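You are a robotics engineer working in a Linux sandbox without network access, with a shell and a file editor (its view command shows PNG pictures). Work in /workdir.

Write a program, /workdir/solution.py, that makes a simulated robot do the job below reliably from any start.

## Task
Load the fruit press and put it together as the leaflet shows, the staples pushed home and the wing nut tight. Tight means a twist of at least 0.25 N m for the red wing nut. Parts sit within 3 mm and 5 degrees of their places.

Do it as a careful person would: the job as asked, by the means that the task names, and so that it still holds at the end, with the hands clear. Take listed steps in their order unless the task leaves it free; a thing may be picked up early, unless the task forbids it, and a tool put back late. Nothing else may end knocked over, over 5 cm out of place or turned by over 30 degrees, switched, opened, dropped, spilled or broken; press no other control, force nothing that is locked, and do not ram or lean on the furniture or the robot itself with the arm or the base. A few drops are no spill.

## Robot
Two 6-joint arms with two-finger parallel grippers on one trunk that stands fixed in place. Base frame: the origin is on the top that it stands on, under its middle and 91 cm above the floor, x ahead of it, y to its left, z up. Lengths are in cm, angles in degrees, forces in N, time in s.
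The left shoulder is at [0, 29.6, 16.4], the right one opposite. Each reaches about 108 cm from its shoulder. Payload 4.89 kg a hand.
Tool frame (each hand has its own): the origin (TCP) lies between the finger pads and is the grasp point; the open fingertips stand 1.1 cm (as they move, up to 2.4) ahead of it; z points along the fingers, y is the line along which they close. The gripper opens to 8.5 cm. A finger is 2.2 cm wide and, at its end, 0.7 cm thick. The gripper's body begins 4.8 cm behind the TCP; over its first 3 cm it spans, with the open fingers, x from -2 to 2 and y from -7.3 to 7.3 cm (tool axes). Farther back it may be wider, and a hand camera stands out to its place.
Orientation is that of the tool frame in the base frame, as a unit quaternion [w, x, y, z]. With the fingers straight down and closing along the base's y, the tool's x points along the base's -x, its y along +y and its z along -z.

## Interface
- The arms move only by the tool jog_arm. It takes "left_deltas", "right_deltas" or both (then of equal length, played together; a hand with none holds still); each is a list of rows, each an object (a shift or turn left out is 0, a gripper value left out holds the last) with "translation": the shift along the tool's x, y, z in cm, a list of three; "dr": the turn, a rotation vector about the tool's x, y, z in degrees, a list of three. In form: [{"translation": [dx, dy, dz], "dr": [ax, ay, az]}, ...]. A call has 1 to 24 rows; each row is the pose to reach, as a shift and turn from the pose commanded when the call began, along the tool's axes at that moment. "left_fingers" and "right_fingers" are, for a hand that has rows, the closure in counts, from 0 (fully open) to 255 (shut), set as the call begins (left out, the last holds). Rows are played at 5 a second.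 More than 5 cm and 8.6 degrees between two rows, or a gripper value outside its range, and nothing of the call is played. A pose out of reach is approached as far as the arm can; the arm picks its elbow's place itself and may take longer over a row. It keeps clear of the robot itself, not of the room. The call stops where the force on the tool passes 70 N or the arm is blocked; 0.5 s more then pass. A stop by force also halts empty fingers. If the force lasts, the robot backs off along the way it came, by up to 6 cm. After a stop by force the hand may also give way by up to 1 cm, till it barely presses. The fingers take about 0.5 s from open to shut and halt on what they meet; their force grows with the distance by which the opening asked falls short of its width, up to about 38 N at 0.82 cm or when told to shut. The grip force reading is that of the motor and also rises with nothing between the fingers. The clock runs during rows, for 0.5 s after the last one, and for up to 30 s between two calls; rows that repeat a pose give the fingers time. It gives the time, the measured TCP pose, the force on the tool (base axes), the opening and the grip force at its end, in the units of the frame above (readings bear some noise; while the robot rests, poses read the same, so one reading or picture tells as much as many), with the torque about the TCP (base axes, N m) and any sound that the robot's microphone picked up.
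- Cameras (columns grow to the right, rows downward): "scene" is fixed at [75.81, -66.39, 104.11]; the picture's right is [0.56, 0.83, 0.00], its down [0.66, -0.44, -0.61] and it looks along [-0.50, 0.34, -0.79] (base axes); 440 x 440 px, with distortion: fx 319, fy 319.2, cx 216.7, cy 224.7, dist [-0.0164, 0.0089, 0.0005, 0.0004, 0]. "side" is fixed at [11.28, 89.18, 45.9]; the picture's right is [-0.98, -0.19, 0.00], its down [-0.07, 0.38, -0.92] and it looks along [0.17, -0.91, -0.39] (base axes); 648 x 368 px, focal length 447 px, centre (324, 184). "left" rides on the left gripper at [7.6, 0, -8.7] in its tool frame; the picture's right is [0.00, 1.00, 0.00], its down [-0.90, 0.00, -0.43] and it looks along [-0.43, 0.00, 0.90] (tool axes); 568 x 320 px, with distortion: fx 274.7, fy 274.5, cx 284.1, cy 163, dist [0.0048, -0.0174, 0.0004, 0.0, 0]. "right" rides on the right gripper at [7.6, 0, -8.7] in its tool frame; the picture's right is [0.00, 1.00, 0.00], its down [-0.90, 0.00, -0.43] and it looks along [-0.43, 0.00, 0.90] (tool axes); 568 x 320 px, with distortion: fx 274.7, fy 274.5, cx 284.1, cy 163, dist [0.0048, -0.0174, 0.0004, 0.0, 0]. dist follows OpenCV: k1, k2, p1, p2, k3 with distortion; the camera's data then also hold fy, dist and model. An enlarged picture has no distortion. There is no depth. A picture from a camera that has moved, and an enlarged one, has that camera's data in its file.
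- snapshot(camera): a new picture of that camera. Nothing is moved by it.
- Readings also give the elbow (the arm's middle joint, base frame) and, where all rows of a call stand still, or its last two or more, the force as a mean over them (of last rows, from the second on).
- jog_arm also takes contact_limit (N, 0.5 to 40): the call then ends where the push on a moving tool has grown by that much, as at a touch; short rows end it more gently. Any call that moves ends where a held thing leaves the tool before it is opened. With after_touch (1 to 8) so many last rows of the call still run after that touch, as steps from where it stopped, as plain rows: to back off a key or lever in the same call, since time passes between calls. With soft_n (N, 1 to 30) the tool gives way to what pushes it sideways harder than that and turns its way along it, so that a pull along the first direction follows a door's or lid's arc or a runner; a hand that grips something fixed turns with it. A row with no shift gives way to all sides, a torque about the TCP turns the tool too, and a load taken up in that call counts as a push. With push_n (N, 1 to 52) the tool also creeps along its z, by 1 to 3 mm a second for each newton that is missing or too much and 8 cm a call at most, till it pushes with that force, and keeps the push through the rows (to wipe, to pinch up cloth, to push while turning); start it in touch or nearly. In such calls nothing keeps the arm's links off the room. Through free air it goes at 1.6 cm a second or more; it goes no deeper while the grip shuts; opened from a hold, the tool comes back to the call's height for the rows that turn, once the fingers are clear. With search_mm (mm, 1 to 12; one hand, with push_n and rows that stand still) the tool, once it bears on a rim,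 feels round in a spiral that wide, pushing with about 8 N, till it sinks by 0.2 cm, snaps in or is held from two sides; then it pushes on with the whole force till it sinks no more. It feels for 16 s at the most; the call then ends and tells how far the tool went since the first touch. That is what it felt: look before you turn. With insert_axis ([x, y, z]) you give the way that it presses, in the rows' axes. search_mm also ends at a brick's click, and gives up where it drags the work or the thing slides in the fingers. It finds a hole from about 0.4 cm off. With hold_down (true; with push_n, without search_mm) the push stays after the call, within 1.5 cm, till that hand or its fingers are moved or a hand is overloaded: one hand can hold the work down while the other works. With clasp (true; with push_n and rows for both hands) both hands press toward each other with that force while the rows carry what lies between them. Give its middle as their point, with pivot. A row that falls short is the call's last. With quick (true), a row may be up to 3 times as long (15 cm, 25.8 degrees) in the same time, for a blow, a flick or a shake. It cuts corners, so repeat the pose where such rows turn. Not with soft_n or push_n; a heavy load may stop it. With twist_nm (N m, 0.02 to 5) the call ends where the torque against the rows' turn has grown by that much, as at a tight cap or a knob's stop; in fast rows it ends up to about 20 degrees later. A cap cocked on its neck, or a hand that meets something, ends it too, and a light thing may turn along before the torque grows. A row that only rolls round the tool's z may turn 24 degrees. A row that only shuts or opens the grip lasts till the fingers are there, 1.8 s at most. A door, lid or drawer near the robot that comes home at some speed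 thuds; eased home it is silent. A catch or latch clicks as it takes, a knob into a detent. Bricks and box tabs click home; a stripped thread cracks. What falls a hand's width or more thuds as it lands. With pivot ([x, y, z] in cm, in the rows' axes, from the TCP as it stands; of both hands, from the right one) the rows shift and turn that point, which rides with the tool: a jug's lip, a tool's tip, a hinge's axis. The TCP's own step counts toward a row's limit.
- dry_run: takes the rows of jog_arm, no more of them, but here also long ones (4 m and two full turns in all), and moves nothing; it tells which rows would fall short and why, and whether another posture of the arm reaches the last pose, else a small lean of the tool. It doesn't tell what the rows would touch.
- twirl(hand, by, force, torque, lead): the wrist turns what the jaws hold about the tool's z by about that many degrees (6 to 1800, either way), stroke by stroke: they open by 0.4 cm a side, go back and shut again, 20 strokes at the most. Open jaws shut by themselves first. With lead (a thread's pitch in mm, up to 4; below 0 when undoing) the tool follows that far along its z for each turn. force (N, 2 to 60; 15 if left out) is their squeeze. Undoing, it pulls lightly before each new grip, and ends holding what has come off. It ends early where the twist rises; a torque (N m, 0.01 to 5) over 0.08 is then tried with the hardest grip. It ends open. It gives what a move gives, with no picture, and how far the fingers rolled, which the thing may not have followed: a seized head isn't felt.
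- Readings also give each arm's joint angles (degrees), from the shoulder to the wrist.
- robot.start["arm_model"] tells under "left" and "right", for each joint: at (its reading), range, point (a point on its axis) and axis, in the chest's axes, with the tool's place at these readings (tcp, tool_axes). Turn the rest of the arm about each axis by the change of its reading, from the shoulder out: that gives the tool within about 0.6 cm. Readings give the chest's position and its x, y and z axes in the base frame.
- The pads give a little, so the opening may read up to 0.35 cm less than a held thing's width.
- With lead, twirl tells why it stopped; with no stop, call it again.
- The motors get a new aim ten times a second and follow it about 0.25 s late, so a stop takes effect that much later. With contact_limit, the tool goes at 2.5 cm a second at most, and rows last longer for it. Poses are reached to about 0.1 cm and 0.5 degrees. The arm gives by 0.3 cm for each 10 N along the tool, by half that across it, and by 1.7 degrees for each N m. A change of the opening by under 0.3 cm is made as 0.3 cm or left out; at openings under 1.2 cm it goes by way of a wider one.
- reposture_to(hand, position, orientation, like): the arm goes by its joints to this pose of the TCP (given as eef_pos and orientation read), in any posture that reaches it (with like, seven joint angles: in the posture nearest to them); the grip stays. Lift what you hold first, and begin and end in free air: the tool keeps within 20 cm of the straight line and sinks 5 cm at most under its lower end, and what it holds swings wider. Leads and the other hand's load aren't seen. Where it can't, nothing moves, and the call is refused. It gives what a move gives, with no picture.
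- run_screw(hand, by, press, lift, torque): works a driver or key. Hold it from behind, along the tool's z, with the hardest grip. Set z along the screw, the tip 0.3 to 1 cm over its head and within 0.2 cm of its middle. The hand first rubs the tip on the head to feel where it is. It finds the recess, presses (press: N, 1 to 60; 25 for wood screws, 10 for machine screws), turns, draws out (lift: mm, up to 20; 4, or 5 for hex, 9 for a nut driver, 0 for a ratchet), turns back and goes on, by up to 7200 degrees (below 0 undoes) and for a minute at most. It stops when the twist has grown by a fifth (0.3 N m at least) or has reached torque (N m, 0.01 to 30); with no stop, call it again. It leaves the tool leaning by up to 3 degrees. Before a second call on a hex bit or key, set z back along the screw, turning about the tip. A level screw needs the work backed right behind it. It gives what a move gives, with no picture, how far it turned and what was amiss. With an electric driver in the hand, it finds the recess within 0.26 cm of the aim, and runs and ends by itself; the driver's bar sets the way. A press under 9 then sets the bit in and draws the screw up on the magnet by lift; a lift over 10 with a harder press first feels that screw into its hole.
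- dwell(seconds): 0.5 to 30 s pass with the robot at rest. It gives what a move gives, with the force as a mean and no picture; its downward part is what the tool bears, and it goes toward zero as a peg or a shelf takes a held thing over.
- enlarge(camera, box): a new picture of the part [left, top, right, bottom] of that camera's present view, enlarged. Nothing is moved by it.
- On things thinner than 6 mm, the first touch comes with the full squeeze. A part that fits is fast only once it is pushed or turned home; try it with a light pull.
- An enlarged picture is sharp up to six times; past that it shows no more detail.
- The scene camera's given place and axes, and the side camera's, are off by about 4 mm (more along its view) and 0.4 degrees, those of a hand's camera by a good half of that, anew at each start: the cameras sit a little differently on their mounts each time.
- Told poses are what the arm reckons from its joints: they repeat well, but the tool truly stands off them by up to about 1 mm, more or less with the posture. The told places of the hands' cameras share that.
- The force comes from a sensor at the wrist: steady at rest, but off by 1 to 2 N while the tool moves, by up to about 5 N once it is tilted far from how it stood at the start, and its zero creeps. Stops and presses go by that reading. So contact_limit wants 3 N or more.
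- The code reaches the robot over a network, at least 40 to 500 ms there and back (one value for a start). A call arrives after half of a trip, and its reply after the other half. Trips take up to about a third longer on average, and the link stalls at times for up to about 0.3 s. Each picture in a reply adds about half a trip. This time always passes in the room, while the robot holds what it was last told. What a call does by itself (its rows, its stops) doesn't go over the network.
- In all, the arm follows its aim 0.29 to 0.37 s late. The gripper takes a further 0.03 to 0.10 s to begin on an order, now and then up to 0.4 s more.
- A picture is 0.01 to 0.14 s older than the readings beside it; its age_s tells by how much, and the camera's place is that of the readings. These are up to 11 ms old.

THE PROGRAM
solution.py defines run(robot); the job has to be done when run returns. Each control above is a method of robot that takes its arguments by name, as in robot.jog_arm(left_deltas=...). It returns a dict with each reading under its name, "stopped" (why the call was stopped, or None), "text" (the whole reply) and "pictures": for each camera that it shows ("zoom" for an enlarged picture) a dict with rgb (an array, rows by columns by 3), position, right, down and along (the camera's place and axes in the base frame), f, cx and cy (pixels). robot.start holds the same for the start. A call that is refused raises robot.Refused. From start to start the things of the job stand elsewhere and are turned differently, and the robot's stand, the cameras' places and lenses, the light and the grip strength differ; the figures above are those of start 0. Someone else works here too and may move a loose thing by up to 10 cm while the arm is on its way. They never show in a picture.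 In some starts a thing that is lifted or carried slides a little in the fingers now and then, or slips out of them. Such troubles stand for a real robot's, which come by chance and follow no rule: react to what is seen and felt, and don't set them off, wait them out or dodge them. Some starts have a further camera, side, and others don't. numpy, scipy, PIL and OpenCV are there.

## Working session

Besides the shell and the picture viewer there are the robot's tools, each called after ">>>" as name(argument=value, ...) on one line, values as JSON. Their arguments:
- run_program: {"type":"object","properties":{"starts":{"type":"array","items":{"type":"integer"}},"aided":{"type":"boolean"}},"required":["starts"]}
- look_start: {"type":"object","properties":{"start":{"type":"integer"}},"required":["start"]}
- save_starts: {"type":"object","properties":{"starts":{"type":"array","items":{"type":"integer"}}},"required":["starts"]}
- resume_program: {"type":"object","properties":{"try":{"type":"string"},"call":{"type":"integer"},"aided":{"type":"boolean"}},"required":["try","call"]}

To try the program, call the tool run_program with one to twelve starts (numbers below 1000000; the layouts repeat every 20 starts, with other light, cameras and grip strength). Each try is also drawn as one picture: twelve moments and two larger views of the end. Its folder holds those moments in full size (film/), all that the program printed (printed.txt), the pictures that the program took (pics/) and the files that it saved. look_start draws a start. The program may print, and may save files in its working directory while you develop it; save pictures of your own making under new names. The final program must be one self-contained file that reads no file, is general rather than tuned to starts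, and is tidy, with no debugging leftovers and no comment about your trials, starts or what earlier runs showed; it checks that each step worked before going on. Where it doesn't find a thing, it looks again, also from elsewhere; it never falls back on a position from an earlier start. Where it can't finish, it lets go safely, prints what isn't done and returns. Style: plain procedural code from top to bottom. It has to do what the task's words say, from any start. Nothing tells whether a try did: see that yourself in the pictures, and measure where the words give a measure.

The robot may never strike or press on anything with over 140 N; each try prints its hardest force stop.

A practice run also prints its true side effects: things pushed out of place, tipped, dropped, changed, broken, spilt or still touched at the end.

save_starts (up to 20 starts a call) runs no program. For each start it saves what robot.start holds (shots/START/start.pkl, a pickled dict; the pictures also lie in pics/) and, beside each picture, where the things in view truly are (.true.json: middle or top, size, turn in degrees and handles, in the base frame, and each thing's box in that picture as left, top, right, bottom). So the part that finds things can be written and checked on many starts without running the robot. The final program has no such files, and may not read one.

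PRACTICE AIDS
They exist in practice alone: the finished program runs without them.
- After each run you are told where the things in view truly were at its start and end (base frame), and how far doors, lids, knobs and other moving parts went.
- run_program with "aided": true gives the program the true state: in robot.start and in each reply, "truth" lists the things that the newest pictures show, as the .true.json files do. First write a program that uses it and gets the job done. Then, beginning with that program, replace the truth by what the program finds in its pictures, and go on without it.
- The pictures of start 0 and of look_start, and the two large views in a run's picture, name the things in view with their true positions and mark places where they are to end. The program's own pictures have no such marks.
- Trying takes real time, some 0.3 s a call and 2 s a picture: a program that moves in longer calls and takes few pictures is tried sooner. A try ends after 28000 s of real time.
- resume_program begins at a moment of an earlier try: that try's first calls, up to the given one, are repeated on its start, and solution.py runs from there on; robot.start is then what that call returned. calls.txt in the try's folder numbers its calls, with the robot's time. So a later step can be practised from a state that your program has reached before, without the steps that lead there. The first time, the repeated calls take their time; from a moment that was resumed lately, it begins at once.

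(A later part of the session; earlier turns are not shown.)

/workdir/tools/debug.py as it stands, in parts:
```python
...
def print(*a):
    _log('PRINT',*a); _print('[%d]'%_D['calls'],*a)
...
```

View /workdir/runs/035_start165/film.png

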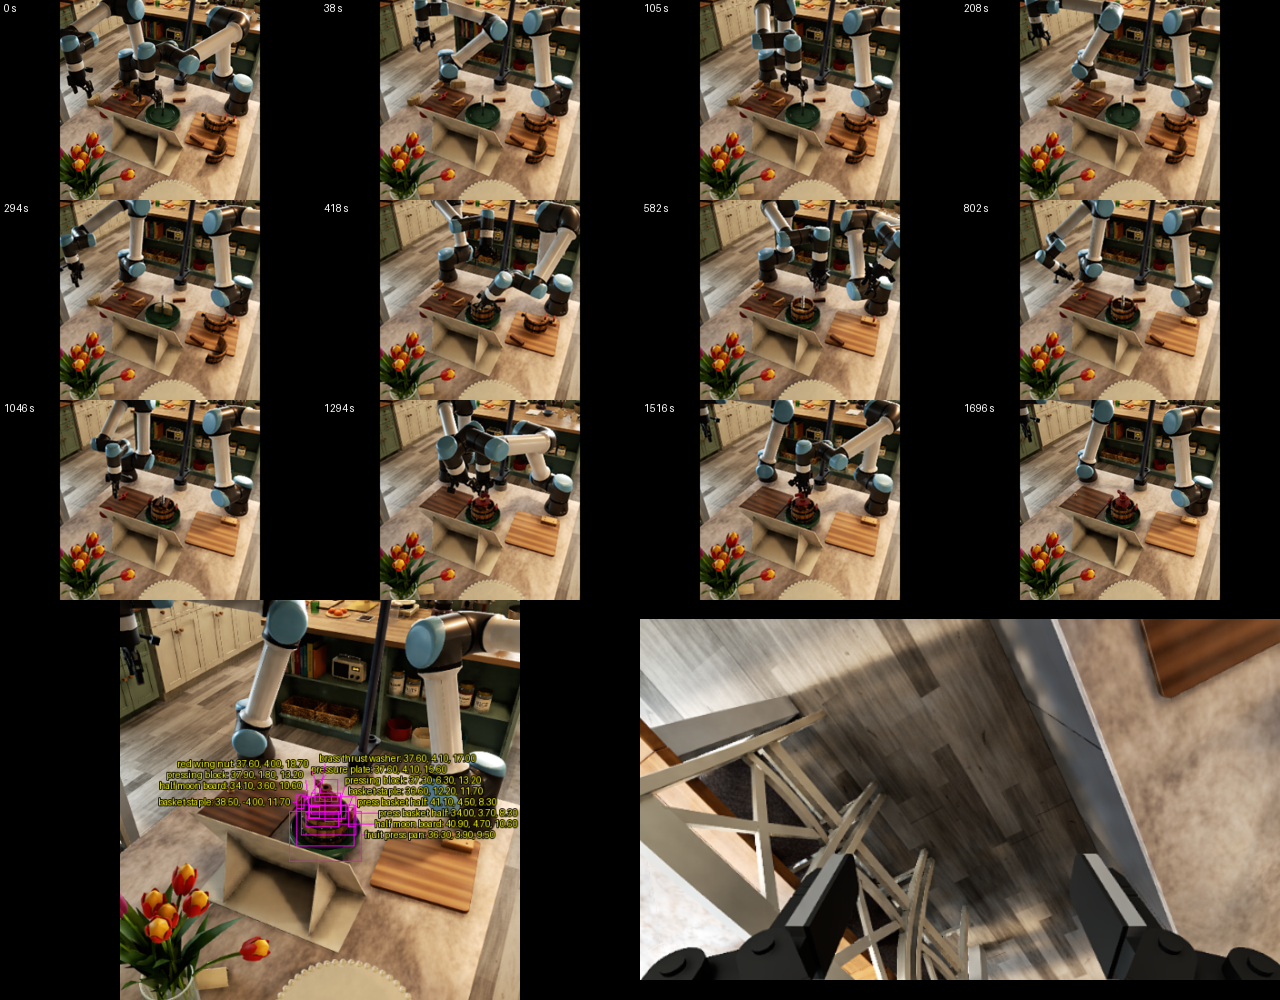

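```bash
mkdir -p /workdir/v && cd /workdir && cat > tools/endcheck.py <<'EOF'
import re, sys, numpy as np
SEAT = {'press basket half': (0, 3.6, 8.3), 'apple pulp bag': (0, 3.38, 6.6), 'half moon board': (0, 3.47, 10.6), 'basket staple': (8.15, 0, 11.7),
        'pressing block': (2.33, 0, 13.2), 'pressure plate': (0, 0, 15.6), 'brass thrust washer': (0, 0, 17.0), 'red wing nut': (0, 0, 18.7)}
for line in open(sys.argv[1]):
    if not line.strip(): continue
    start, rest = line.split(':', 1)
    things = [(n.strip(), np.array(eval(p)), float(t)) for n, p, t in re.findall(r'([a-z ]+) middle (\[[^\]]*\]), turned (-?[\d.]+)', rest)]
    _, pan, yaw = things[0]
    a = np.radians(yaw); ex, ey = np.array([np.cos(a), np.sin(a)]), np.array([-np.sin(a), np.cos(a)])
    spindle = pan[:2] + 1.25 * ey
    worst, wname, wturn = 0, '', 0
    for n, p, t in things[1:]:
        d = p[:2] - spindle
        e = np.linalg.norm([abs(d @ ex) - SEAT[n][0], abs(d @ ey) - SEAT[n][1], p[2] - SEAT[n][2]])
        if e > worst: worst, wname = e, n
        if SEAT[n][0] or SEAT[n][1]: wturn = max(wturn, abs((t - yaw + 90) % 180 - 90))
    print(start, len(things) - 1, 'parts; worst %.2f cm (%s); worst turn %.0f deg' % (worst, wname, wturn))
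EOF
cat > v/ends035.txt <<'EOF'
164: fruit press pan middle [36.5, -2.3, 9.5], turned -85.0 degrees; press basket half middle [41.3, -1.9, 8.3], turned -85.0 degrees; basket staple middle [37.1, 5.9, 11.7], turned -85.0 degrees; apple pulp bag middle [41.2, -1.9, 6.6], turned -85.0 degrees; half moon board middle [34.3, -2.4, 10.6], turned 94.0 degrees; pressing block middle [38.0, -4.5, 13.2], turned -84.0 degrees; press basket half middle [34.2, -2.5, 8.3], turned 94.0 degrees; basket staple middle [38.4, -10.3, 11.7], turned -85.0 degrees; apple pulp bag middle [34.4, -2.5, 6.6], turned 95.0 degrees; half moon board middle [41.2, -1.9, 10.6], turned -85.0 degrees; pressing block middle [37.6, 0.1, 13.2], turned -85.0 degrees; pressure plate middle [37.7, -2.2, 15.6], turned -162.0 degrees; brass thrust washer middle [37.8, -2.1, 17.0], turned -129.0 degrees; red wing nut middle [37.8, -2.2, 18.7], turned 7.0 degrees
165: fruit press pan middle [36.3, 3.9, 9.5], turned -83.0 degrees; press basket half middle [41.1, 4.5, 8.3], turned -83.0 degrees; basket staple middle [36.6, 12.2, 11.7], turned -83.0 degrees; apple pulp bag middle [40.9, 4.6, 6.6], turned -83.0 degrees; half moon board middle [34.1, 3.6, 10.6], turned 98.0 degrees; pressing block middle [37.3, 6.3, 13.2], turned -82.0 degrees; press basket half middle [34.0, 3.7, 8.3], turned 97.0 degrees; basket staple middle [38.5, -4.0, 11.7], turned 97.0 degrees; apple pulp bag middle [34.2, 3.6, 6.6], turned 97.0 degrees; half moon board middle [40.9, 4.7, 10.6], turned -82.0 degrees; pressing block middle [37.9, 1.8, 13.2], turned 98.0 degrees; pressure plate middle [37.6, 4.1, 15.6], turned 21.0 degrees; brass thrust washer middle [37.6, 4.1, 17.0], turned -110.0 degrees; red wing nut middle [37.6, 4.0, 18.7], turned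 -118.0 degrees
166: fruit press pan middle [30.0, 3.5, 9.5], turned -90.0 degrees; press basket half middle [27.6, 3.5, 8.3], turned 90.0 degrees; basket staple middle [31.1, 11.6, 11.7], turned 90.0 degrees; apple pulp bag middle [34.6, 3.5, 6.6], turned -90.0 degrees; half moon board middle [27.8, 3.4, 10.6], turned 90.0 degrees; pressing block middle [31.3, 1.2, 13.2], turned 90.0 degrees; press basket half middle [34.8, 3.5, 8.3], turned -90.0 degrees; basket staple middle [31.2, -4.6, 11.7], turned -90.0 degrees; apple pulp bag middle [27.8, 3.5, 6.6], turned 90.0 degrees; half moon board middle [34.6, 3.5, 10.6], turned -90.0 degrees; pressing block middle [31.2, 5.8, 13.2], turned 90.0 degrees; pressure plate middle [31.2, 3.4, 15.6], turned -1.0 degrees; brass thrust washer middle [31.2, 3.4, 17.0], turned 177.0 degrees; red wing nut middle [31.2, 3.5, 18.7], turned -99.0 degrees
167: fruit press pan middle [32.3, -3.6, 9.5], turned -95.0 degrees; press basket half middle [37.0, -4.0, 8.3], turned -95.0 degrees; basket staple middle [34.2, 4.4, 11.7], turned -94.0 degrees; apple pulp bag middle [36.9, -4.0, 6.6], turned -95.0 degrees; half moon board middle [36.9, -4.1, 10.6], turned -95.0 degrees; pressing block middle [33.4, -6.0, 13.2], turned -95.0 degrees; press basket half middle [29.9, -3.4, 8.3], turned 84.0 degrees; basket staple middle [32.7, -11.9, 11.7], turned -95.0 degrees; apple pulp bag middle [30.1, -3.5, 6.6], turned 85.0 degrees; half moon board middle [30.1, -3.5, 10.6], turned 85.0 degrees; pressing block middle [33.7, -1.5, 13.2], turned 85.0 degrees; pressure plate middle [33.6, -3.7, 15.6], turned 128.0 degrees; brass thrust washer middle [33.6, -3.7, 17.0], turned -127.0 degrees; red wing nut middle [33.5, -3.7, 18.7], turned -2.0 degrees
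168: fruit press pan middle [37.0, -0.5, 9.5], turned -89.0 degrees; press basket half middle [41.8, -0.4, 8.3], turned -89.0 degrees; basket staple middle [38.3, -8.6, 11.7], turned 91.0 degrees; apple pulp bag middle [41.7, -0.4, 6.6], turned -89.0 degrees; half moon board middle [34.8, -0.5, 10.6], turned 91.0 degrees; pressing block middle [38.2, 1.9, 13.2], turned 92.0 degrees; press basket half middle [34.6, -0.5, 8.3], turned 91.0 degrees; basket staple middle [38.1, 7.6, 11.7], turned 91.0 degrees; apple pulp bag middle [34.9, -0.6, 6.6], turned 91.0 degrees; half moon board middle [41.7, -0.3, 10.6], turned -88.0 degrees; pressing block middle [38.4, -2.7, 13.2], turned -88.0 degrees; pressure plate middle [38.3, -0.4, 15.6], turned 125.0 degrees; brass thrust washer middle [38.2, -0.5, 17.0], turned 31.0 degrees; red wing nut middle [38.2, -0.5, 18.7], turned -96.0 degrees
169: fruit press pan middle [37.6, 6.7, 9.5], turned -91.0 degrees; press basket half middle [35.3, 6.8, 8.3], turned 89.0 degrees; basket staple middle [38.7, -1.3, 11.7], turned 89.0 degrees; apple pulp bag middle [35.5, 6.8, 6.6], turned 90.0 degrees; half moon board middle [42.3, 6.8, 10.6], turned -90.0 degrees; pressing block middle [38.8, 9.1, 13.2], turned -89.0 degrees; press basket half middle [42.5, 6.6, 8.3], turned -91.0 degrees; basket staple middle [39.0, 14.9, 11.7], turned 90.0 degrees; apple pulp bag middle [42.3, 6.7, 6.6], turned -90.0 degrees; half moon board middle [35.5, 6.7, 10.6], turned 90.0 degrees; pressing block middle [38.9, 4.3, 13.2], turned -89.0 degrees; pressure plate middle [38.9, 6.7, 15.6], turned 98.0 degrees; brass thrust washer middle [38.9, 6.6, 17.0], turned -178.0 degrees; red wing nut middle [38.8, 6.7, 18.7], turned -75.0 degrees
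170: fruit press pan middle [32.5, -1.7, 9.5], turned -92.0 degrees; press basket half middle [30.1, -1.6, 8.3], turned 88.0 degrees; basket staple middle [34.0, 6.4, 11.7], turned 88.0 degrees; apple pulp bag middle [37.1, -1.9, 6.6], turned -92.0 degrees; half moon board middle [37.1, -1.9, 10.6], turned -92.0 degrees; pressing block middle [33.6, -4.1, 13.2], turned -92.0 degrees; press basket half middle [37.3, -1.9, 8.3], turned -92.0 degrees; basket staple middle [33.4, -9.8, 11.7], turned -93.0 degrees; apple pulp bag middle [30.3, -1.6, 6.6], turned 87.0 degrees; half moon board middle [30.2, -1.5, 10.6], turned 88.0 degrees; pressing block middle [33.7, 0.6, 13.2], turned 87.0 degrees; pressure plate middle [33.8, -1.8, 15.6], turned 166.0 degrees; brass thrust washer middle [33.7, -1.8, 17.0], turned 175.0 degrees; red wing nut middle [33.7, -1.7, 18.7], turned -89.0 degrees
171: fruit press pan middle [32.9, 0.7, 9.5], turned -94.0 degrees; press basket half middle [30.6, 0.9, 8.3], turned 86.0 degrees; basket staple middle [33.5, -7.6, 11.7], turned 85.0 degrees; apple pulp bag middle [37.5, 0.4, 6.6], turned -94.0 degrees; half moon board middle [37.5, 0.3, 10.6], turned -95.0 degrees; pressing block middle [34.0, -1.7, 13.2], turned 86.0 degrees; press basket half middle [37.7, 0.3, 8.3], turned -94.0 degrees; basket staple middle [34.8, 8.7, 11.7], turned 86.0 degrees; apple pulp bag middle [30.9, 0.7, 6.6], turned 85.0 degrees; half moon board middle [30.7, 0.9, 10.6], turned 86.0 degrees; pressing block middle [34.4, 2.9, 13.2], turned -94.0 degrees; pressure plate middle [34.2, 0.5, 15.6], turned 94.0 degrees; brass thrust washer middle [34.2, 0.5, 17.0], turned 173.0 degrees; red wing nut middle [34.1, 0.6, 18.7], turned 34.0 degrees
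EOF
python3 tools/endcheck.py v/ends035.txt; for s in 164 165 166 167 168 169 170 171; do echo -n "$s dwells at end: "; tail -60 runs/035_start$s/calls.txt | grep -c dwell; done; cmp solution.py /tmp/solution_035.py && echo same
```

```text
164 13 parts; worst 0.11 cm (brass thrust washer); worst turn 1 deg
165 13 parts; worst 0.24 cm (half moon board); worst turn 1 deg
166 13 parts; worst 0.16 cm (basket staple); worst turn 0 deg
167 13 parts; worst 0.15 cm (basket staple); worst turn 1 deg
168 13 parts; worst 0.15 cm (pressing block); worst turn 1 deg
169 13 parts; worst 0.18 cm (half moon board); worst turn 2 deg
170 13 parts; worst 0.15 cm (half moon board); worst turn 1 deg
171 13 parts; worst 0.19 cm (apple pulp bag); worst turn 1 deg
164 dwells at end: 13
165 dwells at end: 27
166 dwells at end: 13
167 dwells at end: 14
168 dwells at end: 22
169 dwells at end: 15
170 dwells at end: 13
171 dwells at end: 9
same
```

>>> run_program(starts=[172,173,174,175,196,197,198,199])

```text
start 172: the program ran to its end; ended at 1994 s after 931 calls; force stops 0; side effects: none; picture: runs/036_start172/film.png
truly, at the start (base frame, cm): fruit press pan middle [35.0, -1.5, 9.5], turned -90.0 degrees; press basket half middle [56.4, 40.3, 3.3], turned -67.0 degrees; basket staple middle [25.4, 34.9, 4.0], turned -87.0 degrees; apple pulp bag middle [48.3, -27.3, 3.8], turned 12.0 degrees; half moon board middle [29.0, -20.6, 2.6], turned -92.0 degrees; pressing block middle [24.9, 16.3, 2.3], turned -44.0 degrees; press basket half middle [34.8, 31.0, 5.5], turned -87.0 degrees; basket staple middle [25.2, 39.9, 4.0], turned -87.0 degrees; apple pulp bag middle [33.0, -50.2, 2.6], turned 0.0 degrees; half moon board middle [22.3, -41.9, 2.6],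 turned -81.0 degrees; pressing block middle [17.4, 1.6, 1.2], turned -163.0 degrees; pressure plate middle [47.3, -43.1, 2.4], turned 103.0 degrees; brass thrust washer middle [33.5, -41.9, 2.2], turned -90.0 degrees; red wing nut middle [33.5, -35.1, 2.7], turned 0.0 degrees; fruit press leaflet middle [63.1, 0.7, 13.3], turned -89.0 degrees; dark press board middle [35.0, -31.5, 1.6], turned -90.0 degrees
truly, at the end (base frame, cm): fruit press pan middle [35.0, -1.5, 9.5], turned -90.0 degrees; press basket half middle [32.6, -1.4, 8.3], turned 89.0 degrees; basket staple middle [36.1, -9.7, 11.7], turned -91.0 degrees; apple pulp bag middle [32.8, -1.6, 6.6], turned 90.0 degrees; half moon board middle [32.8, -1.4, 10.6], turned 91.0 degrees; pressing block middle [36.2, 0.8, 13.2], turned 90.0 degrees; press basket half middle [39.8, -1.6, 8.3], turned -91.0 degrees; basket staple middle [36.3, 6.7, 11.7], turned -90.0 degrees; apple pulp bag middle [39.5, -1.5, 6.6], turned 90.0 degrees; half moon board middle [39.7, -1.5, 10.6], turned -90.0 degrees; pressing block middle [36.2, -3.8, 13.2], turned 90.0 degrees; pressure plate middle [36.3, -1.4, 15.6], turned 8.0 degrees; brass thrust washer middle [36.3, -1.4, 17.0], turned 175.0 degrees; red wing nut middle [36.2, -1.5, 18.7], turned -86.0 degrees
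truly, parts that move: island near top drawer slides from 0 (shut) to 482 (open) mm: 0 at the start, 0 to 0 on the way, 0 at the end
the fingers did not close on the bag 2 as they should
the right hand was stopped lifting the bag 2
the press is put together

start 173: the program ran to its end; ended at 1571 s after 769 calls; force stops 0; side effects: none; picture: runs/036_start173/film.png
truly, at the start (base frame, cm): fruit press pan middle [37.8, -1.5, 9.5], turned -84.0 degrees; press basket half middle [57.2, 36.4, 3.3], turned -18.0 degrees; basket staple middle [26.6, 33.3, 4.0], turned -89.0 degrees; apple pulp bag middle [46.8, -22.2, 3.8], turned -118.0 degrees; half moon board middle [15.3, -13.9, 1.4], turned -74.0 degrees; pressing block middle [25.5, 16.5, 2.4], turned -41.0 degrees; press basket half middle [35.8, 29.0, 5.5], turned -89.0 degrees; basket staple middle [26.5, 38.3, 4.0], turned -89.0 degrees; apple pulp bag middle [54.5, -38.5, 3.3], turned -10.0 degrees; half moon board middle [30.8, -23.9, 2.6], turned -53.0 degrees; pressing block middle [21.9, 47.0, 1.2], turned 91.0 degrees; pressure plate middle [16.5, -28.0, 1.2], turned -107.0 degrees; brass thrust washer middle [34.2, -40.9, 2.2], turned -93.0 degrees; red wing nut middle [34.5, -34.1, 2.7], turned -3.0 degrees; fruit press leaflet middle [63.0, -1.5, 13.3], turned -90.0 degrees; dark press board middle [36.1, -30.6, 1.6], turned -93.0 degrees
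truly, at the end (base frame, cm): fruit press pan middle [37.8, -1.5, 9.5], turned -84.0 degrees; press basket half middle [42.6, -1.1, 8.3], turned -85.0 degrees; basket staple middle [39.8, -9.6, 11.7], turned -84.0 degrees; apple pulp bag middle [35.7, -1.8, 6.6], turned 96.0 degrees; half moon board middle [42.5, -0.9, 10.6], turned -84.0 degrees; pressing block middle [39.2, -3.7, 13.2], turned 96.0 degrees; press basket half middle [35.5, -1.8, 8.3], turned 96.0 degrees; basket staple middle [38.2, 6.7, 11.7], turned 95.0 degrees; apple pulp bag middle [42.3, -1.1, 6.6], turned -85.0 degrees; half moon board middle [35.6, -1.7, 10.6], turned 96.0 degrees; pressing block middle [38.8, 0.9, 13.2], turned 96.0 degrees; pressure plate middle [38.9, -1.4, 15.6], turned -137.0 degrees; brass thrust washer middle [39.0, -1.4, 17.0], turned -25.0 degrees; red wing nut middle [39.0, -1.4, 18.7], turned -82.0 degrees
truly, parts that move: island near top drawer slides from 0 (shut) to 482 (open) mm: 0 at the start, 0 to 0 on the way, 0 at the end
the press is put together

start 174: the program ran to its end; ended at 1811 s after 786 calls; force stops 0; side effects: none; picture: runs/036_start174/film.png
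truly, at the start (base frame, cm): fruit press pan middle [34.5, -0.4, 9.5], turned -92.0 degrees; press basket half middle [47.9, 34.6, 5.5], turned -59.0 degrees; basket staple middle [26.0, 35.9, 4.0], turned -94.0 degrees; apple pulp bag middle [40.6, -25.1, 3.8], turned -78.0 degrees; half moon board middle [27.0, -24.4, 2.6], turned 143.0 degrees; pressing block middle [21.9, 29.0, 2.4], turned 167.0 degrees; press basket half middle [34.8, 30.7, 5.5], turned -94.0 degrees; basket staple middle [26.4, 40.8, 4.0], turned -94.0 degrees; apple pulp bag middle [13.3, -1.0, 2.6], turned -9.0 degrees; half moon board middle [21.8, -43.6, 2.6], turned 4.0 degrees; pressing block middle [35.7, 46.4, 2.0], turned 132.0 degrees; pressure plate middle [44.1, -40.4, 2.4], turned -148.0 degrees; brass thrust washer middle [32.6, -41.8, 2.2], turned -82.0 degrees; red wing nut middle [31.6, -35.1, 2.7], turned 8.0 degrees; fruit press leaflet middle [63.1, -2.2, 13.3], turned -91.0 degrees; dark press board middle [32.6, -31.3, 1.6], turned -82.0 degrees
truly, at the end (base frame, cm): fruit press pan middle [34.5, -0.4, 9.5], turned -92.0 degrees; press basket half middle [32.1, -0.3, 8.3], turned 88.0 degrees; basket staple middle [35.4, -8.6, 11.7], turned 88.0 degrees; apple pulp bag middle [32.3, -0.3, 6.6], turned 87.0 degrees; half moon board middle [32.2, -0.3, 10.6], turned 88.0 degrees; pressing block middle [35.7, 1.9, 13.2], turned 88.0 degrees; press basket half middle [39.3, -0.5, 8.3], turned -92.0 degrees; basket staple middle [36.0, 7.7, 11.7], turned -92.0 degrees; apple pulp bag middle [39.0, -0.5, 6.6], turned -92.0 degrees; half moon board middle [39.0, -0.5, 10.6], turned -92.0 degrees; pressing block middle [35.7, -2.7, 13.2], turned 88.0 degrees; pressure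 plate middle [35.7, -0.3, 15.6], turned -170.0 degrees; brass thrust washer middle [35.6, -0.3, 17.0], turned 70.0 degrees; red wing nut middle [35.7, -0.4, 18.7], turned -55.0 degrees
truly, parts that move: island near top drawer slides from 0 (shut) to 482 (open) mm: 0 at the start, 0 to 0 on the way, 0 at the end
the press is put together

start 175: the program ran to its end; ended at 1627 s after 864 calls; force stops 0; side effects: none; picture: runs/036_start175/film.png
truly, at the start (base frame, cm): fruit press pan middle [35.0, -1.5, 9.5], turned -90.0 degrees; press basket half middle [49.9, 32.8, 5.1], turned -151.0 degrees; basket staple middle [26.3, 33.5, 4.0], turned -88.0 degrees; apple pulp bag middle [45.4, -24.5, 3.8], turned -90.0 degrees; half moon board middle [29.2, -19.7, 2.6], turned -95.0 degrees; pressing block middle [44.3, 16.3, 2.4], turned -16.0 degrees; press basket half middle [35.5, 29.4, 5.5], turned -88.0 degrees; basket staple middle [26.1, 38.5, 4.0], turned -88.0 degrees; apple pulp bag middle [46.2, -39.2, 3.8], turned 41.0 degrees; half moon board middle [12.8, -25.5, 1.4], turned 138.0 degrees; pressing block middle [19.5, 26.6, 2.0], turned 117.0 degrees; pressure plate middle [19.7, -39.2, 2.2], turned 110.0 degrees; brass thrust washer middle [33.5, -41.9, 2.2], turned -90.0 degrees; red wing nut middle [33.5, -35.1, 2.7], turned 0.0 degrees; fruit press leaflet middle [64.0, -5.2, 13.3], turned -92.0 degrees; dark press board middle [35.0, -31.5, 1.6], turned -90.0 degrees
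truly, at the end (base frame, cm): fruit press pan middle [35.0, -1.5, 9.5], turned -90.0 degrees; press basket half middle [32.6, -1.5, 8.3], turned 90.0 degrees; basket staple middle [36.2, 6.6, 11.7], turned -90.0 degrees; apple pulp bag middle [39.5, -1.5, 6.6], turned -90.0 degrees; half moon board middle [32.7, -1.5, 10.6], turned 90.0 degrees; pressing block middle [36.1, -3.8, 13.2], turned -90.0 degrees; press basket half middle [39.8, -1.5, 8.3], turned -90.0 degrees; basket staple middle [36.2, -9.7, 11.7], turned 90.0 degrees; apple pulp bag middle [32.8, -1.5, 6.6], turned 90.0 degrees; half moon board middle [39.6, -1.5, 10.6], turned -89.0 degrees; pressing block middle [36.1, 0.9, 13.2], turned 91.0 degrees; pressure plate middle [36.1, -1.4, 15.6], turned -156.0 degrees; brass thrust washer middle [36.3, -1.5, 17.0], turned -178.0 degrees; red wing nut middle [36.2, -1.5, 18.7], turned -86.0 degrees
the fingers did not close on the bag 1 as they should
the press is put together

start 196: the program ran to its end; ended at 1570 s after 779 calls; force stops 0; side effects: none; picture: runs/036_start196/film.png
truly, at the start (base frame, cm): fruit press pan middle [37.5, -1.6, 9.5], turned -88.0 degrees; press basket half middle [50.4, 33.5, 5.5], turned -54.0 degrees; basket staple middle [26.8, 31.4, 4.0], turned -89.0 degrees; apple pulp bag middle [14.8, -14.9, 2.6], turned 61.0 degrees; half moon board middle [25.3, -24.8, 2.6], turned -91.0 degrees; pressing block middle [15.9, 28.9, 1.2], turned 9.0 degrees; press basket half middle [36.0, 27.0, 5.5], turned -89.0 degrees; basket staple middle [26.7, 36.4, 4.0], turned -89.0 degrees; apple pulp bag middle [38.2, -19.9, 3.8], turned 26.0 degrees; half moon board middle [24.4, -39.5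, 2.6], turned 88.0 degrees; pressing block middle [14.3, 13.8, 1.2], turned 84.0 degrees; pressure plate middle [52.4, -40.3, 1.9], turned 30.0 degrees; brass thrust washer middle [33.7, -42.1, 2.2], turned -91.0 degrees; red wing nut middle [33.7, -35.3, 2.7], turned -1.0 degrees; fruit press leaflet middle [63.0, -1.5, 13.3], turned -90.0 degrees; dark press board middle [35.3, -31.7, 1.6], turned -91.0 degrees
truly, at the end (base frame, cm): fruit press pan middle [37.5, -1.6, 9.5], turned -88.0 degrees; press basket half middle [35.0, -1.7, 8.3], turned 91.0 degrees; basket staple middle [38.9, -9.7, 11.7], turned -88.0 degrees; half moon board middle [35.2, -1.8, 10.6], turned 92.0 degrees; pressing block middle [38.9, -3.9, 13.2], turned -87.0 degrees; press basket half middle [42.2, -1.5, 8.3], turned -88.0 degrees; basket staple middle [38.3, 6.5, 11.7], turned 92.0 degrees; apple pulp bag middle [42.1, -1.4, 6.6], turned -89.0 degrees; half moon board middle [42.1, -1.3, 10.6], turned -88.0 degrees; pressing block middle [38.6, 0.8, 13.2], turned -87.0 degrees; pressure plate middle [38.7, -1.5, 15.6], turned -55.0 degrees; brass thrust washer middle [38.7, -1.5, 17.0], turned -152.0 degrees; red wing nut middle [38.7, -1.6, 18.7], turned -27.0 degrees
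the press is put together

start 197: the program ran to its end; ended at 1578 s after 850 calls; force stops 0; side effects: none; picture: runs/036_start197/film.png
truly, at the start (base frame, cm): fruit press pan middle [31.7, -3.4, 9.5], turned -89.0 degrees; press basket half middle [54.5, 27.8, 4.3], turned 134.0 degrees; basket staple middle [24.8, 29.0, 4.0], turned -84.0 degrees; apple pulp bag middle [47.1, -24.5, 3.8], turned -89.0 degrees; half moon board middle [28.0, -24.8, 2.6], turned 126.0 degrees; pressing block middle [12.6, 4.2, 1.2], turned 99.0 degrees; press basket half middle [34.4, 25.5, 5.5], turned -84.0 degrees; basket staple middle [24.3, 34.0, 4.0], turned -84.0 degrees; apple pulp bag middle [38.6, -24.5, 3.8], turned -89.0 degrees; half moon board middle [15.9, -30.8, 1.4], turned 83.0 degrees; pressing block middle [13.5, 16.7, 1.2], turned -4.0 degrees; pressure plate middle [53.1, -38.9, 2.0], turned -77.0 degrees; brass thrust washer middle [35.3, -42.0, 2.2], turned -90.0 degrees; red wing nut middle [35.3, -35.2, 2.7], turned 0.0 degrees; fruit press leaflet middle [64.0, -2.1, 13.3], turned -87.0 degrees; beech press board middle [35.2, 25.6, 1.9], turned -84.0 degrees
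truly, at the end (base frame, cm): fruit press pan middle [31.7, -3.4, 9.5], turned -89.0 degrees; press basket half middle [29.3, -3.5, 8.3], turned 91.0 degrees; basket staple middle [32.8, 4.7, 11.7], turned 92.0 degrees; apple pulp bag middle [29.5, -3.4, 6.6], turned 91.0 degrees; half moon board middle [29.4, -3.5, 10.6], turned 91.0 degrees; pressing block middle [32.9, -5.6, 13.2], turned -89.0 degrees; press basket half middle [36.6, -3.2, 8.3], turned -89.0 degrees; basket staple middle [33.0, -11.5, 11.7], turned 92.0 degrees; apple pulp bag middle [36.3, -3.3, 6.6], turned -89.0 degrees; half moon board middle [36.3, -3.2, 10.6], turned -90.0 degrees; pressing block middle [32.9, -1.1, 13.2], turned 91.0 degrees; pressure plate middle [32.9, -3.3, 15.6], turned -109.0 degrees; brass thrust washer middle [32.8, -3.3, 17.0], turned -20.0 degrees; red wing nut middle [32.9, -3.4, 18.7], turned 36.0 degrees
the fingers did not close on the plate as they should
the press is put together

start 198: the program ran to its end; ended at 1490 s after 792 calls; force stops 0; side effects: none; picture: runs/036_start198/film.png
truly, at the start (base frame, cm): fruit press pan middle [35.3, 2.1, 9.5], turned -90.0 degrees; press basket half middle [44.6, 31.1, 5.5], turned -124.0 degrees; basket staple middle [22.9, 33.0, 4.0], turned -90.0 degrees; apple pulp bag middle [44.8, -34.2, 3.8], turned 31.0 degrees; half moon board middle [19.4, -20.7, 2.6], turned 149.0 degrees; press basket half middle [32.1, 28.6, 5.5], turned -90.0 degrees; basket staple middle [22.9, 38.0, 4.0], turned -90.0 degrees; apple pulp bag middle [42.9, -20.2, 3.8], turned 142.0 degrees; half moon board middle [22.0, -45.4, 2.1], turned 117.0 degrees; pressing block middle [24.2, 22.4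, 2.4], turned -175.0 degrees; pressure plate middle [46.9, -46.7, 1.8], turned -167.0 degrees; brass thrust washer middle [30.9, -39.3, 2.2], turned -93.0 degrees; red wing nut middle [31.2, -32.5, 2.7], turned -3.0 degrees; fruit press leaflet middle [61.8, -3.5, 13.3], turned -90.0 degrees; tulip bunch middle [101.1, -1.5, 21.7], turned -90.0 degrees
truly, at the end (base frame, cm): fruit press pan middle [35.3, 2.1, 9.5], turned -90.0 degrees; press basket half middle [40.1, 2.2, 8.3], turned -90.0 degrees; basket staple middle [36.5, 10.3, 11.7], turned -89.0 degrees; apple pulp bag middle [33.2, 2.1, 6.6], turned 90.0 degrees; half moon board middle [40.0, 2.2, 10.6], turned -90.0 degrees; pressing block middle [36.6, -0.2, 13.2], turned -89.0 degrees; press basket half middle [32.9, 2.2, 8.3], turned 90.0 degrees; basket staple middle [36.5, -6.0, 11.7], turned -89.0 degrees; apple pulp bag middle [39.9, 2.2, 6.6], turned -89.0 degrees; half moon board middle [33.1, 2.2, 10.6], turned 90.0 degrees; pressing block middle [36.5, 4.4, 13.2], turned 91.0 degrees; pressure plate middle [36.5, 2.1, 15.6], turned 112.0 degrees; brass thrust washer middle [36.6, 2.1, 17.0], turned 175.0 degrees; red wing nut middle [36.6, 2.1, 18.7], turned -85.0 degrees
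the press is put together

start 199: the program ran to its end; ended at 1611 s after 824 calls; force stops 0; side effects: none; picture: runs/036_start199/film.png
truly, at the start (base frame, cm): fruit press pan middle [34.5, 4.7, 9.5], turned -87.0 degrees; press basket half middle [49.8, 36.1, 5.2], turned 173.0 degrees; basket staple middle [25.6, 40.2, 4.0], turned -89.0 degrees; apple pulp bag middle [45.7, -14.9, 3.8], turned 65.0 degrees; half moon board middle [14.7, 3.2, 1.4], turned 127.0 degrees; pressing block middle [35.6, 48.8, 2.4], turned 93.0 degrees; press basket half middle [34.7, 35.8, 5.5], turned -89.0 degrees; basket staple middle [25.5, 45.2, 4.0], turned -89.0 degrees; apple pulp bag middle [36.0, -17.3, 3.8], turned -98.0 degrees; half moon board middle [25.6, -16.1, 2.6], turned 25.0 degrees; pressing block middle [19.0, 35.8, 1.2], turned -174.0 degrees; pressure plate middle [18.2, -33.9, 2.4], turned -21.0 degrees; brass thrust washer middle [30.2, -34.0, 2.2], turned -98.0 degrees; red wing nut middle [31.1, -27.3, 2.7], turned -8.0 degrees; fruit press leaflet middle [63.5, 3.6, 13.3], turned -89.0 degrees; dark press board middle [33.1, -23.9, 1.6], turned -98.0 degrees
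truly, at the end (base frame, cm): fruit press pan middle [34.5, 4.7, 9.5], turned -87.0 degrees; press basket half middle [39.4, 5.0, 8.3], turned -87.0 degrees; basket staple middle [36.1, -3.3, 11.7], turned 93.0 degrees; apple pulp bag middle [32.4, 4.5, 6.6], turned 92.0 degrees; half moon board middle [32.3, 4.6, 10.6], turned 93.0 degrees; pressing block middle [35.6, 7.0, 13.2], turned 93.0 degrees; press basket half middle [32.2, 4.6, 8.3], turned 92.0 degrees; basket staple middle [35.4, 12.8, 11.7], turned -87.0 degrees; apple pulp bag middle [39.3, 4.9, 6.6], turned -88.0 degrees; half moon board middle [39.2, 4.9, 10.6], turned -87.0 degrees; pressing block middle [35.9, 2.4, 13.2], turned -87.0 degrees; pressure plate middle [35.7, 4.8, 15.6], turned -54.0 degrees; brass thrust washer middle [35.7, 4.7, 17.0], turned 34.0 degrees; red wing nut middle [35.7, 4.7, 18.7], turned 158.0 degrees
truly, parts that move: island near top drawer slides from 0 (shut) to 482 (open) mm: 0 at the start, 0 to 0 on the way, 0 at the end
the right hand was stopped on its way to the bag 1
the press is put together
```

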